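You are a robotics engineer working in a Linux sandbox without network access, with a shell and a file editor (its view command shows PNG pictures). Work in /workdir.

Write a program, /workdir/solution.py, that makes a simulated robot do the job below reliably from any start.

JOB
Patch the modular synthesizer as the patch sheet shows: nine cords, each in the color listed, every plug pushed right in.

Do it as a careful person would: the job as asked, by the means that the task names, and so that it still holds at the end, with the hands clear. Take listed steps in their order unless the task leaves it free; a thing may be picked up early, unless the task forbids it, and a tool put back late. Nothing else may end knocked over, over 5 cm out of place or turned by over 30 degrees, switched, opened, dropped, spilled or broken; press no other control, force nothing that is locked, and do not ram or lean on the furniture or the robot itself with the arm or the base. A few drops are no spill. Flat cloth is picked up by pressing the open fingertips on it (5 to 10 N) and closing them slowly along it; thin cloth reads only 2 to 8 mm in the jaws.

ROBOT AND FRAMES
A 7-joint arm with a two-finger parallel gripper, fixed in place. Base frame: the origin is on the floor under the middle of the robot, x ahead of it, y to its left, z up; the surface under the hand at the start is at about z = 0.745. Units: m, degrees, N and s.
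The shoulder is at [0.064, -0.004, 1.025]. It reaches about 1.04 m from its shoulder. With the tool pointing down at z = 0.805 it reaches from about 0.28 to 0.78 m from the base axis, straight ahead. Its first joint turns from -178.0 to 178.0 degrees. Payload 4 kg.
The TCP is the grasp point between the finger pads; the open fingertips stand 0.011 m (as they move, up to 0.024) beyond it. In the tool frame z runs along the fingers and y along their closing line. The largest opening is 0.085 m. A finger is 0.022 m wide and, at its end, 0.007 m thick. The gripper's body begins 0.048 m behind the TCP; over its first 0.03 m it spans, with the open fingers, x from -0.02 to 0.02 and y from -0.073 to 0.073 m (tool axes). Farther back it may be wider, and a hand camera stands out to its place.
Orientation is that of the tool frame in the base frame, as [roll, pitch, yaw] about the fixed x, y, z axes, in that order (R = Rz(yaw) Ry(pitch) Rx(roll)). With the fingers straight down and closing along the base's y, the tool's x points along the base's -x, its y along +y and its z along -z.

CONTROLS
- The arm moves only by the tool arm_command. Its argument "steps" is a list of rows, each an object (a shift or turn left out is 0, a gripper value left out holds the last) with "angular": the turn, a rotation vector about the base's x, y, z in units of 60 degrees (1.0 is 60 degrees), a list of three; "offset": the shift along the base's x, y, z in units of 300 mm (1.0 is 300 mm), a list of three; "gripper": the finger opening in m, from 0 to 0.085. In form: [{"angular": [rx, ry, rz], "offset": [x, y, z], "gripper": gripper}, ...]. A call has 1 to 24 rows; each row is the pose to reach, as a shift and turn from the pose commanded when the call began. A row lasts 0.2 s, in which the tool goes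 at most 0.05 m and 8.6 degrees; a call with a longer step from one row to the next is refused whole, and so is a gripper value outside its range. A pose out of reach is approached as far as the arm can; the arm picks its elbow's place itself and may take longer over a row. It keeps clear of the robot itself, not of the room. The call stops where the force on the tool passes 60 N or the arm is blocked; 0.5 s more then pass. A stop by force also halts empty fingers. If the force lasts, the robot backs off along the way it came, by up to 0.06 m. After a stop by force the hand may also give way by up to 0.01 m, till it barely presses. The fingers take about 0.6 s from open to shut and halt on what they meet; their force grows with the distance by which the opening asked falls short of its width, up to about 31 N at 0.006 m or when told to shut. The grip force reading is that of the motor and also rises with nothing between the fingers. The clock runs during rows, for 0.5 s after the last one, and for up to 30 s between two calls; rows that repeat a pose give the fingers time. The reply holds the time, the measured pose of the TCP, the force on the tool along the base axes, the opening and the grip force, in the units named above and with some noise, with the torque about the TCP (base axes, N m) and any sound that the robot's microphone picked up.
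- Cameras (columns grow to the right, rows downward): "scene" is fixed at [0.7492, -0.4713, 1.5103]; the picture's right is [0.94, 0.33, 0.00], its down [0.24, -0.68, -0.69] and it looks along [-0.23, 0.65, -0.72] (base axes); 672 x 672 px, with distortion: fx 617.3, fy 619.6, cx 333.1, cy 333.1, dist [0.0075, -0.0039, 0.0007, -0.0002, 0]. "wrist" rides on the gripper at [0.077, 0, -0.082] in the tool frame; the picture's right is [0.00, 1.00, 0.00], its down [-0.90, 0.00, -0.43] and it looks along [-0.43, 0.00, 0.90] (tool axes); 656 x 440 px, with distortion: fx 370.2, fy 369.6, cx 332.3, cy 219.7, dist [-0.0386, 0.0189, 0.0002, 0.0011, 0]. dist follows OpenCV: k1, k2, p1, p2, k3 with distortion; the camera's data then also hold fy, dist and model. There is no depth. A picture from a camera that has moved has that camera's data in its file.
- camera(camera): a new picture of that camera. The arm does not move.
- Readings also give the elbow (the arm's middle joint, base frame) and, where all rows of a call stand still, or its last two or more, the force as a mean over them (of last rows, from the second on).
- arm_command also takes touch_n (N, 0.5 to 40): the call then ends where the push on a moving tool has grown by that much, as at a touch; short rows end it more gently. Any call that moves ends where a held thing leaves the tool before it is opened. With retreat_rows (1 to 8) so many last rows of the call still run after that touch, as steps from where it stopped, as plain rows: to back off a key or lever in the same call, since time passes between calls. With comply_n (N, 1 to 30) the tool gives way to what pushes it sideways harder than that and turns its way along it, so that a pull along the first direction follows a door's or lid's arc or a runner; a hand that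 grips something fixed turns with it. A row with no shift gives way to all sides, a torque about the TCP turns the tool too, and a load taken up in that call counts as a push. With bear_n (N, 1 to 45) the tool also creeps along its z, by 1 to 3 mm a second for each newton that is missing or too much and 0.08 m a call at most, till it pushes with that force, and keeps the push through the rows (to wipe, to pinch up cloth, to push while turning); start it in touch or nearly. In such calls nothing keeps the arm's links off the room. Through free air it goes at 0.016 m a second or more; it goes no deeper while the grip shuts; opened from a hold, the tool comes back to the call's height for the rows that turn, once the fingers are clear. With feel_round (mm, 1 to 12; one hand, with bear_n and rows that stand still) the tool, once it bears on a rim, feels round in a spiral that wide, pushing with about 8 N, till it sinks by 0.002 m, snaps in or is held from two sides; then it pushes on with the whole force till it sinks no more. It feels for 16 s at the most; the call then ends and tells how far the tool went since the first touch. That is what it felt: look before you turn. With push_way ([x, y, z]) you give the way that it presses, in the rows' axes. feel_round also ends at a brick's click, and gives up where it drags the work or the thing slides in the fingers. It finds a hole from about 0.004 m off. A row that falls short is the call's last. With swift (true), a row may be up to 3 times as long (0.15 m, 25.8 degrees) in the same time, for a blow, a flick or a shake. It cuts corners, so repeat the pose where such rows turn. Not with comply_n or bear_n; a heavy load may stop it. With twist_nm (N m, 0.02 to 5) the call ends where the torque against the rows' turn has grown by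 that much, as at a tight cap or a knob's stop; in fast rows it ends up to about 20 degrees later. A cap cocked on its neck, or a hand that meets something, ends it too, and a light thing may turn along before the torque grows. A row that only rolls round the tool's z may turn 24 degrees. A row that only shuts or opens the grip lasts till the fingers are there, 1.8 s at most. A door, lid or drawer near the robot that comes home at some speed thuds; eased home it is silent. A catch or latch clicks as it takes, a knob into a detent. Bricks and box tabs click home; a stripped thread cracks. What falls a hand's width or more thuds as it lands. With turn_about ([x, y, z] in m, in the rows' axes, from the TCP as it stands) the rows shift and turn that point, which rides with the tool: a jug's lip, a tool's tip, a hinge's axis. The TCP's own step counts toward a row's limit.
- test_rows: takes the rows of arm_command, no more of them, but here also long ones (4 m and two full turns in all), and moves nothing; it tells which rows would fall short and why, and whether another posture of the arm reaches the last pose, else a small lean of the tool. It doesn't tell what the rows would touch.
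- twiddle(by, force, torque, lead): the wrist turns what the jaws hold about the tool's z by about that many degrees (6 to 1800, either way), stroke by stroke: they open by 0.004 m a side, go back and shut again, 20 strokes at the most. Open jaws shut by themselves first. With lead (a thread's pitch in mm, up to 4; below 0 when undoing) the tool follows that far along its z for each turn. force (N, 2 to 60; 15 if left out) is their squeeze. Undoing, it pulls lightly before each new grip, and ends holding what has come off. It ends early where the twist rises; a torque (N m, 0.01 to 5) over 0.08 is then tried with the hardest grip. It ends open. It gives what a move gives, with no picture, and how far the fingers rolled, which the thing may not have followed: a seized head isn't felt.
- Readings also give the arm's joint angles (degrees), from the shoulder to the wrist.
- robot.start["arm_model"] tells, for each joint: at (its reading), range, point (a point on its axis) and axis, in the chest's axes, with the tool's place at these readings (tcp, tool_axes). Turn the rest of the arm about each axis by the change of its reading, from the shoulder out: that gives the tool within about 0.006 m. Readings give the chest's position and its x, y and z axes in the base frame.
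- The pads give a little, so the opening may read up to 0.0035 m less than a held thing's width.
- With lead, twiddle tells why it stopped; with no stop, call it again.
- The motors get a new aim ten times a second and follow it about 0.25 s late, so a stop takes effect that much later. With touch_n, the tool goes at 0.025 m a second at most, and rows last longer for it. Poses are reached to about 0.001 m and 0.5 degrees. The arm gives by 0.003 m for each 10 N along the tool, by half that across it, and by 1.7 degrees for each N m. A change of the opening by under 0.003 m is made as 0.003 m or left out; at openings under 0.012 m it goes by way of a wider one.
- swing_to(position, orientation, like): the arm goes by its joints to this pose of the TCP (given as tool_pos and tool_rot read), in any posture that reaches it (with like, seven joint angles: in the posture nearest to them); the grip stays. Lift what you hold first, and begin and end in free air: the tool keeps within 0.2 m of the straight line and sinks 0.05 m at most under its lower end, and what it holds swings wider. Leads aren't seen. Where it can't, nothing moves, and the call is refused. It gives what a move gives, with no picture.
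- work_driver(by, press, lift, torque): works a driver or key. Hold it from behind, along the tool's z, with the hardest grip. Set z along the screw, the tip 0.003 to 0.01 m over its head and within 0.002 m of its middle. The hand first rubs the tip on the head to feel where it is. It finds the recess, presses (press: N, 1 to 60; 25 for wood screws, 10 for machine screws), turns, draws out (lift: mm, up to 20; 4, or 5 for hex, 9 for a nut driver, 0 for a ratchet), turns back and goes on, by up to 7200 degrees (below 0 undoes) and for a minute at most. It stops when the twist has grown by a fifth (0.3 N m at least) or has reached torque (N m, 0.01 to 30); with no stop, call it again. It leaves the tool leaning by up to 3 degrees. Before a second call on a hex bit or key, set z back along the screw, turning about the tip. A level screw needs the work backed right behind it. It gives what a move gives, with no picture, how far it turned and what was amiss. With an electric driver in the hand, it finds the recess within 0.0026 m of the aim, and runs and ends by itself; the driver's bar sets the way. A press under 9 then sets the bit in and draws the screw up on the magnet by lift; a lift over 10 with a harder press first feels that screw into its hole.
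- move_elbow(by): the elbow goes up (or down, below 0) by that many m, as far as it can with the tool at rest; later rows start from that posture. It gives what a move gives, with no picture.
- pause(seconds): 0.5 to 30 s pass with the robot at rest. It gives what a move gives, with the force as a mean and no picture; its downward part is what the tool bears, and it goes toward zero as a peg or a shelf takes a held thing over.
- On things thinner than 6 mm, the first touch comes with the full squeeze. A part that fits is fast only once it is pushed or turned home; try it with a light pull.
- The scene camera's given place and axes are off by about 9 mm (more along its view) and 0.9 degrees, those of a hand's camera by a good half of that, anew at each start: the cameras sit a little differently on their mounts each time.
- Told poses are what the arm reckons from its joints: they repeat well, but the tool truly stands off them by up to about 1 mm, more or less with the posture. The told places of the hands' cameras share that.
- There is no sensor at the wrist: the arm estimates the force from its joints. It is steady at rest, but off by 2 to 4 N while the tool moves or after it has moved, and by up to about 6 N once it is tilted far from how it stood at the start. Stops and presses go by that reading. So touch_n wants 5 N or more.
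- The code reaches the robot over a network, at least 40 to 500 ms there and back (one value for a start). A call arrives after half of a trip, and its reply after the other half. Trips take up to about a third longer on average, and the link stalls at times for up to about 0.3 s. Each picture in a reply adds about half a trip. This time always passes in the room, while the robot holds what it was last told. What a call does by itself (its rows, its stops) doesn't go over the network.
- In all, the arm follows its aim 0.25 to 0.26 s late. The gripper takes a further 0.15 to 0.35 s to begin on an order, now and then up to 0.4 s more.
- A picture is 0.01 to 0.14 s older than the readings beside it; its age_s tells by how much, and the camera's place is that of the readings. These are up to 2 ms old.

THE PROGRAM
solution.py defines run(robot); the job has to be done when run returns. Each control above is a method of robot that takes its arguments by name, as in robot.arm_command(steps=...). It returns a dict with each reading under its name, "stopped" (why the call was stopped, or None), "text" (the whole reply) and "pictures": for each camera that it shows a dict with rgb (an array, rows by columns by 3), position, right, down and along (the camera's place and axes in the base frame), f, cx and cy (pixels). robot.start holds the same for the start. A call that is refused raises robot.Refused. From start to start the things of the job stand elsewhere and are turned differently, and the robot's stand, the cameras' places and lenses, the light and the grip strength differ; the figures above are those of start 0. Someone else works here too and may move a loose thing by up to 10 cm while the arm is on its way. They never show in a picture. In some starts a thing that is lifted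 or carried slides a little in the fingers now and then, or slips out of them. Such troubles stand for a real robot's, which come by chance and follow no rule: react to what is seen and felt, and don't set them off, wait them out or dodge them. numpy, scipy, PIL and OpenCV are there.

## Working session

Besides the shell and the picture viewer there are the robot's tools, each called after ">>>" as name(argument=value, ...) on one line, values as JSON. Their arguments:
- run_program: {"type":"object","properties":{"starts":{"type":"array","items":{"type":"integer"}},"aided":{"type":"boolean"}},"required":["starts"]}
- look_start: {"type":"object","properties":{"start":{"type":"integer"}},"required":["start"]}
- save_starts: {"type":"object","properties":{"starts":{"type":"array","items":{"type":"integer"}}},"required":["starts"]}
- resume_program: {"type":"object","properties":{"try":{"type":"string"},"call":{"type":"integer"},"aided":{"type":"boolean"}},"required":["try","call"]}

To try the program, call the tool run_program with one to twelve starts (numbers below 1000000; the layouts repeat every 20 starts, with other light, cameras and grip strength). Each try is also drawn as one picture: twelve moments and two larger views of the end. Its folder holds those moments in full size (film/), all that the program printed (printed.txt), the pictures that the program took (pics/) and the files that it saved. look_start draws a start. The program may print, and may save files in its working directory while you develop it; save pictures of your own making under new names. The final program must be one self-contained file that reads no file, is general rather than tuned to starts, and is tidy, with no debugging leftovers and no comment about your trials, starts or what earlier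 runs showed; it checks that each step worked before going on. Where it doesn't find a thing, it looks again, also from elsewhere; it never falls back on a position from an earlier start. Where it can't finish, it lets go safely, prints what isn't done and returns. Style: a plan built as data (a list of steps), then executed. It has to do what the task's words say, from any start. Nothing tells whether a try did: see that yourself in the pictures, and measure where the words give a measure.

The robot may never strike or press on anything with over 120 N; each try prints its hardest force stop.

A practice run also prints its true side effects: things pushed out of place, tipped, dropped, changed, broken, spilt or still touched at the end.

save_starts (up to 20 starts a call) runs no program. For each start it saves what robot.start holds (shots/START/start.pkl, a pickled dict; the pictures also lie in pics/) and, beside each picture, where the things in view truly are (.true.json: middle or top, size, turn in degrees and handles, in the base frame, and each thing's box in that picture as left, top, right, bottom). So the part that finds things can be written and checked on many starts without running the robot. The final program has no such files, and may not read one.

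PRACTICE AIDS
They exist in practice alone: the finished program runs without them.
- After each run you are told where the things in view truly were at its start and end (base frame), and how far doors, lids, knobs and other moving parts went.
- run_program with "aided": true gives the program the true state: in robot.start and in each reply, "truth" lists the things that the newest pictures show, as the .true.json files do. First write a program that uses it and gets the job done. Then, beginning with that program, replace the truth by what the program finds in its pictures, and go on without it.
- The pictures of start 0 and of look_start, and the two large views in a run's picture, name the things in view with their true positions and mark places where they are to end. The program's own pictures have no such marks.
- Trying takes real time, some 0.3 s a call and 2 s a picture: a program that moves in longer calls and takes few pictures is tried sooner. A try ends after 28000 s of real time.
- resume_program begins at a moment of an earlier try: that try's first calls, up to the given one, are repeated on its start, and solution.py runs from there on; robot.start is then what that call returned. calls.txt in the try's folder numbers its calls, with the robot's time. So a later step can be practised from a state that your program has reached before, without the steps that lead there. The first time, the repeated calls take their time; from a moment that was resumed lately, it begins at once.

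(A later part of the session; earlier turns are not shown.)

View /workdir/v/a.png

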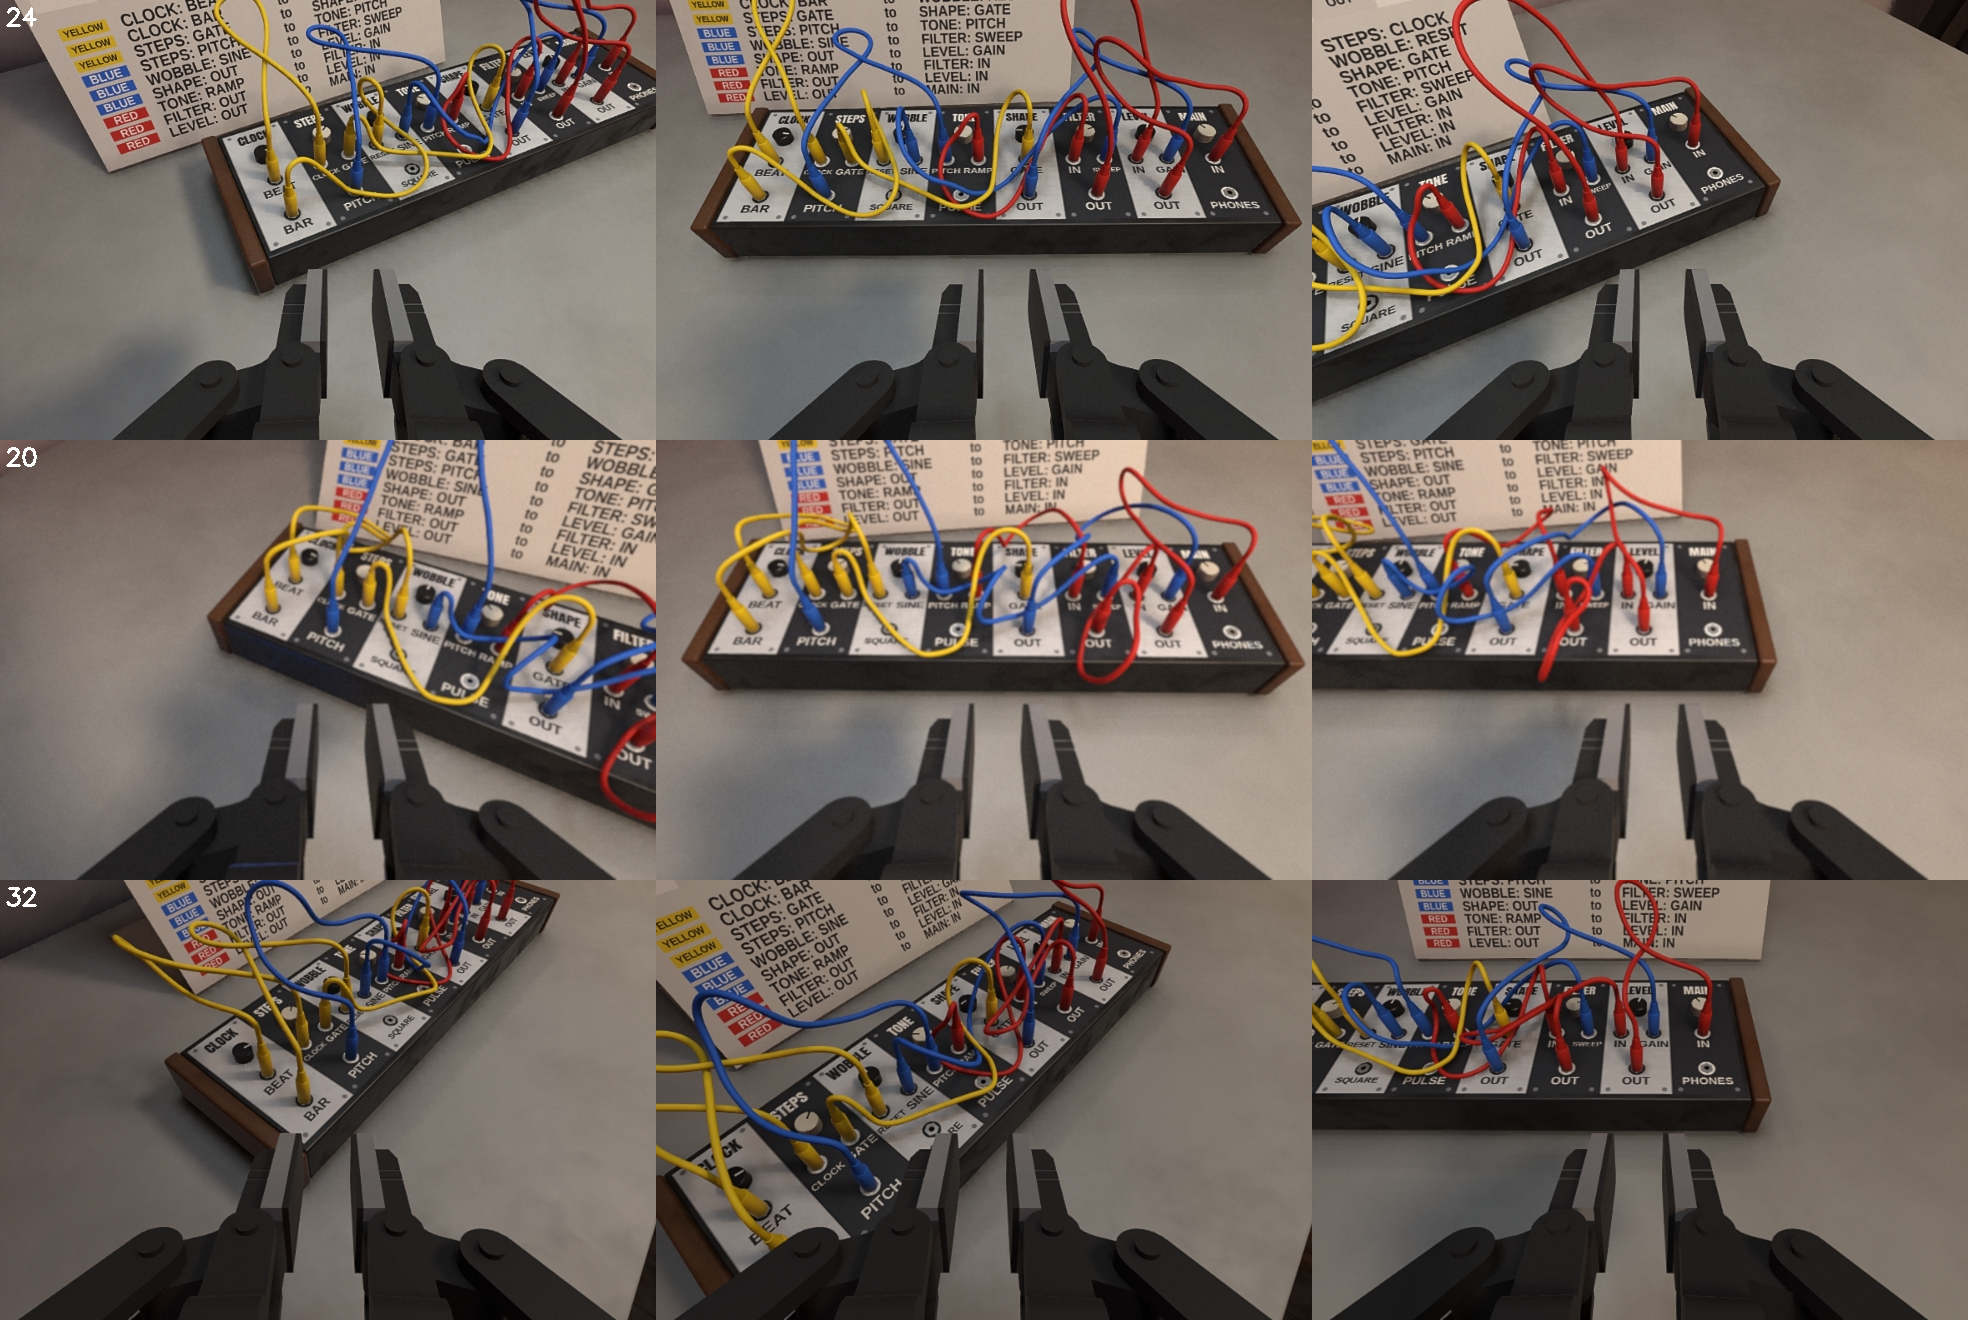

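```bash
cd /workdir; cp -r src src_017; cat dev/t47.py; cat dev/ed.py; cat dev/t50.py; cat dev/t44.py; sed -n 80,120p dev/L.py
```

```text
from L import *
import sys
out=[]
for d in sorted(glob.glob('/workdir/runs/01[57]_start*')):
    text=open(d+'/log.txt').read()
    for m in re.finditer(r'#(\d+) look [^\n]*\n  held \[([^\]]*)\] \[([^\]]*)\] (\S+)',text):
        col=re.findall(r'^STEP put a (\w+)',text[:m.start()],re.M)[-1]; f=np.array(m[2].split(),float); a=np.array(m[3].split(),float)
        if a[0]>-0.8 or a[2]<0.15 or float(m[4])<0.007: continue
        v=load(d,int(m[1])); p=Plug(col,f*[1,0,1],unit(a*[1,0,1])).moved(v.tool)
        s=np.arange(-0.02,0.016,0.00025); dep=sample(v.field(col),v.project(p.at(s)))
        k=np.flatnonzero(dep>0); e=s[k[-1]]*1e3 if len(k) else -99
        # first loss of colour after the barrel's middle
        rest=text[m.end():]; r=re.search(r'^(RESULT [^\n]*|TROUBLE[^\n]*)',rest,re.M)
        o=re.search(r'\(([-\d.]+), ([-\d.]+)\)',r[1]) if r else None
        out.append((e,d[-11:],int(m[1]),col,float(m[4]),round(a[2],2),o[0] if o else r[1][:40] if r else ''))
pickle.dump(out,open('/tmp/edge.pkl','wb'))
e=np.array([o[0] for o in out]); print(len(e),np.percentile(e,[1,5,25,50,75,95,99]))
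for o in sorted(out)[:10]+sorted(out)[-10:]: print('%.1f'%o[0],*o[1:])
print('--- not straight in')
for o in sorted(out):
    if o[-1]!='(0, 0)' and 'laid' not in o[-1]: print('%.1f'%o[0],*o[1:])
import glob
def where(a):
    fs=[f for f in sorted(glob.glob('/workdir/src/*.py')) if a in open(f).read()]
    assert len(fs)==1,(a,fs); s=open(fs[0]).read(); assert s.count(a)==1,(a,s.count(a)); return fs[0],s
def sub(a,b):
    f,s=where(a); open(f,'w').write(s.replace(a,b))
def cut(a,z,b):
    """replace from marker a up to (not including) marker z; z=None: to the end of the file"""
    f,s=where(a); i=s.index(a); j=len(s) if z is None else s.index(z,i+1); open(f,'w').write(s[:i]+b+s[j:])
from L import *
import sys
def case(run,s,pat,nth):
    d=rundir(run,s); text=open(d+'/log.txt').read(); m=list(re.finditer(pat,text,re.M))[nth]
    i=text.rindex('\n  held',0,m.start()); n=int(re.search(r'#(\d+) rows',text[i:])[1]); jack=re.findall(r'^STEP put a (\w+) plug into (\w+: \w+)',text[:i],re.M)[-1][1]
    p=simulated(state(run,s,n),s); ns=eval(re.findall(r'survey (\[[\d, ]*\])',text[:i])[-1]); vs=[load(d,k) for k in ns]
    p.map=TableMap(p.room,vs); p.loose=plugs_on_table(p.room,vs); p.cords=p.map.cords(p.loose); p.cord=min(p.cords,key=lambda c:norm(c.plug.middle-p.arm.aim[:3,3])); p.free_ends={}
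    return p,jack
if __name__=='__main__':
  for nth in (1,2):
    p,jack=case(17,22,'^TROUBLE a cord had to be laid clear',nth); K=p.arm.kinematics
    print(jack,np.degrees(p.arm.joints).round(),'shoulder',p.room.local(K.shoulder),[round(c,1) for c,_ in p.headings(p.held,jack)])
    for L in p.landings(jack,p.cord)[:4]:
        ch=p.ways_with_cord(jack,L); print(' landing',p.room.local(L.spot)[:2])
        for k in (1,2,3,4):
            paths=[path_through([p.arm.aim]+[t for leg in legs[:k] for t in leg]) for _,legs in ch]; q,m,e,st=K.track(p.arm.joints,paths); b=m.argmax()
            print('    legs',k,'ok',(m>1.5).sum(),np.degrees(q[b]).round(),m[b].round(),'elbow',e[m>1.5].max(initial=0).round(2))
        for k in np.flatnonzero(m>1.5)[:2]:
            c=p.room.hand_clearance(paths[k],touching=True); print('      clearance',c.min().round(4),c.argmin(),len(c),e[k].round(2),st[k].round())
from L import *
import sys
rows=[]
for d in sorted(glob.glob('/workdir/runs/%03d_start*'%int(sys.argv[1]))):
    text=open(d+'/log.txt').read()
    for m in re.finditer(r'^  landing \[([^\]]*)\]',text,re.M):
        rest=text[m.end():]; r=re.search(r'^RESULT (\w+: \w+)',rest,re.M); t=re.search(r'^  sure \[\[([^\]]*)\]',rest,re.M); nxt=re.search(r'^  landing',rest,re.M)
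        if not t or (nxt and nxt.start()<t.start()): continue
        l=np.array(m[1].split(),float)*1e3; f=np.array(t[1].split(','),float); j=JACKS[r[1]]*1e3
        after=rest[t.end():]+'\nSTEP'; k=re.search(r'^(STEP|TROUBLE.*)',after,re.M); tk=re.search(r'^  take \[[^\]]*\] \[([^\]]*)\].* near \S+ (\d+ -?1) .* (\S+)$',after[:k.start()],re.M)
        rows.append((r[1],'%s land(%4d,%4d) got(%4d,%4d,%3d) r=%3d ang %3d>%3d %s %s'%(d[-2:],*(l-j)[:2],*(f-j),norm((f-j)[:2]),np.degrees(np.arctan2(abs(l[0]-j[0]),j[1]-l[1])),np.degrees(np.arctan2(abs(f[0]-j[0]),j[1]-f[1])),'%s c%.0f'%(tk[2],float(tk[3])) if tk else '-',k[1][8:40])))
for a,b in sorted(rows): print('%-13s'%a,b)
    def move(s,*poses,**k): return s.follow(path_through([s.aim,*poses]))
    def swing(s,goal,q): s.hist.append('S' if norm(goal[:3,3]-s.aim[:3,3])>0.35 or np.abs(q-s.joints)[:6].max()>0.72 else 's'); s.set(q); return True
    def look(s): s.hist.append('L'); return True
    def reaches(s,r): return True
def simulated(p,start):
    a=SimArm(start); a.hist=[]; a.set(p.arm.joints); p.arm=a; p.pilot=Pilot(a,p.room); return p
```

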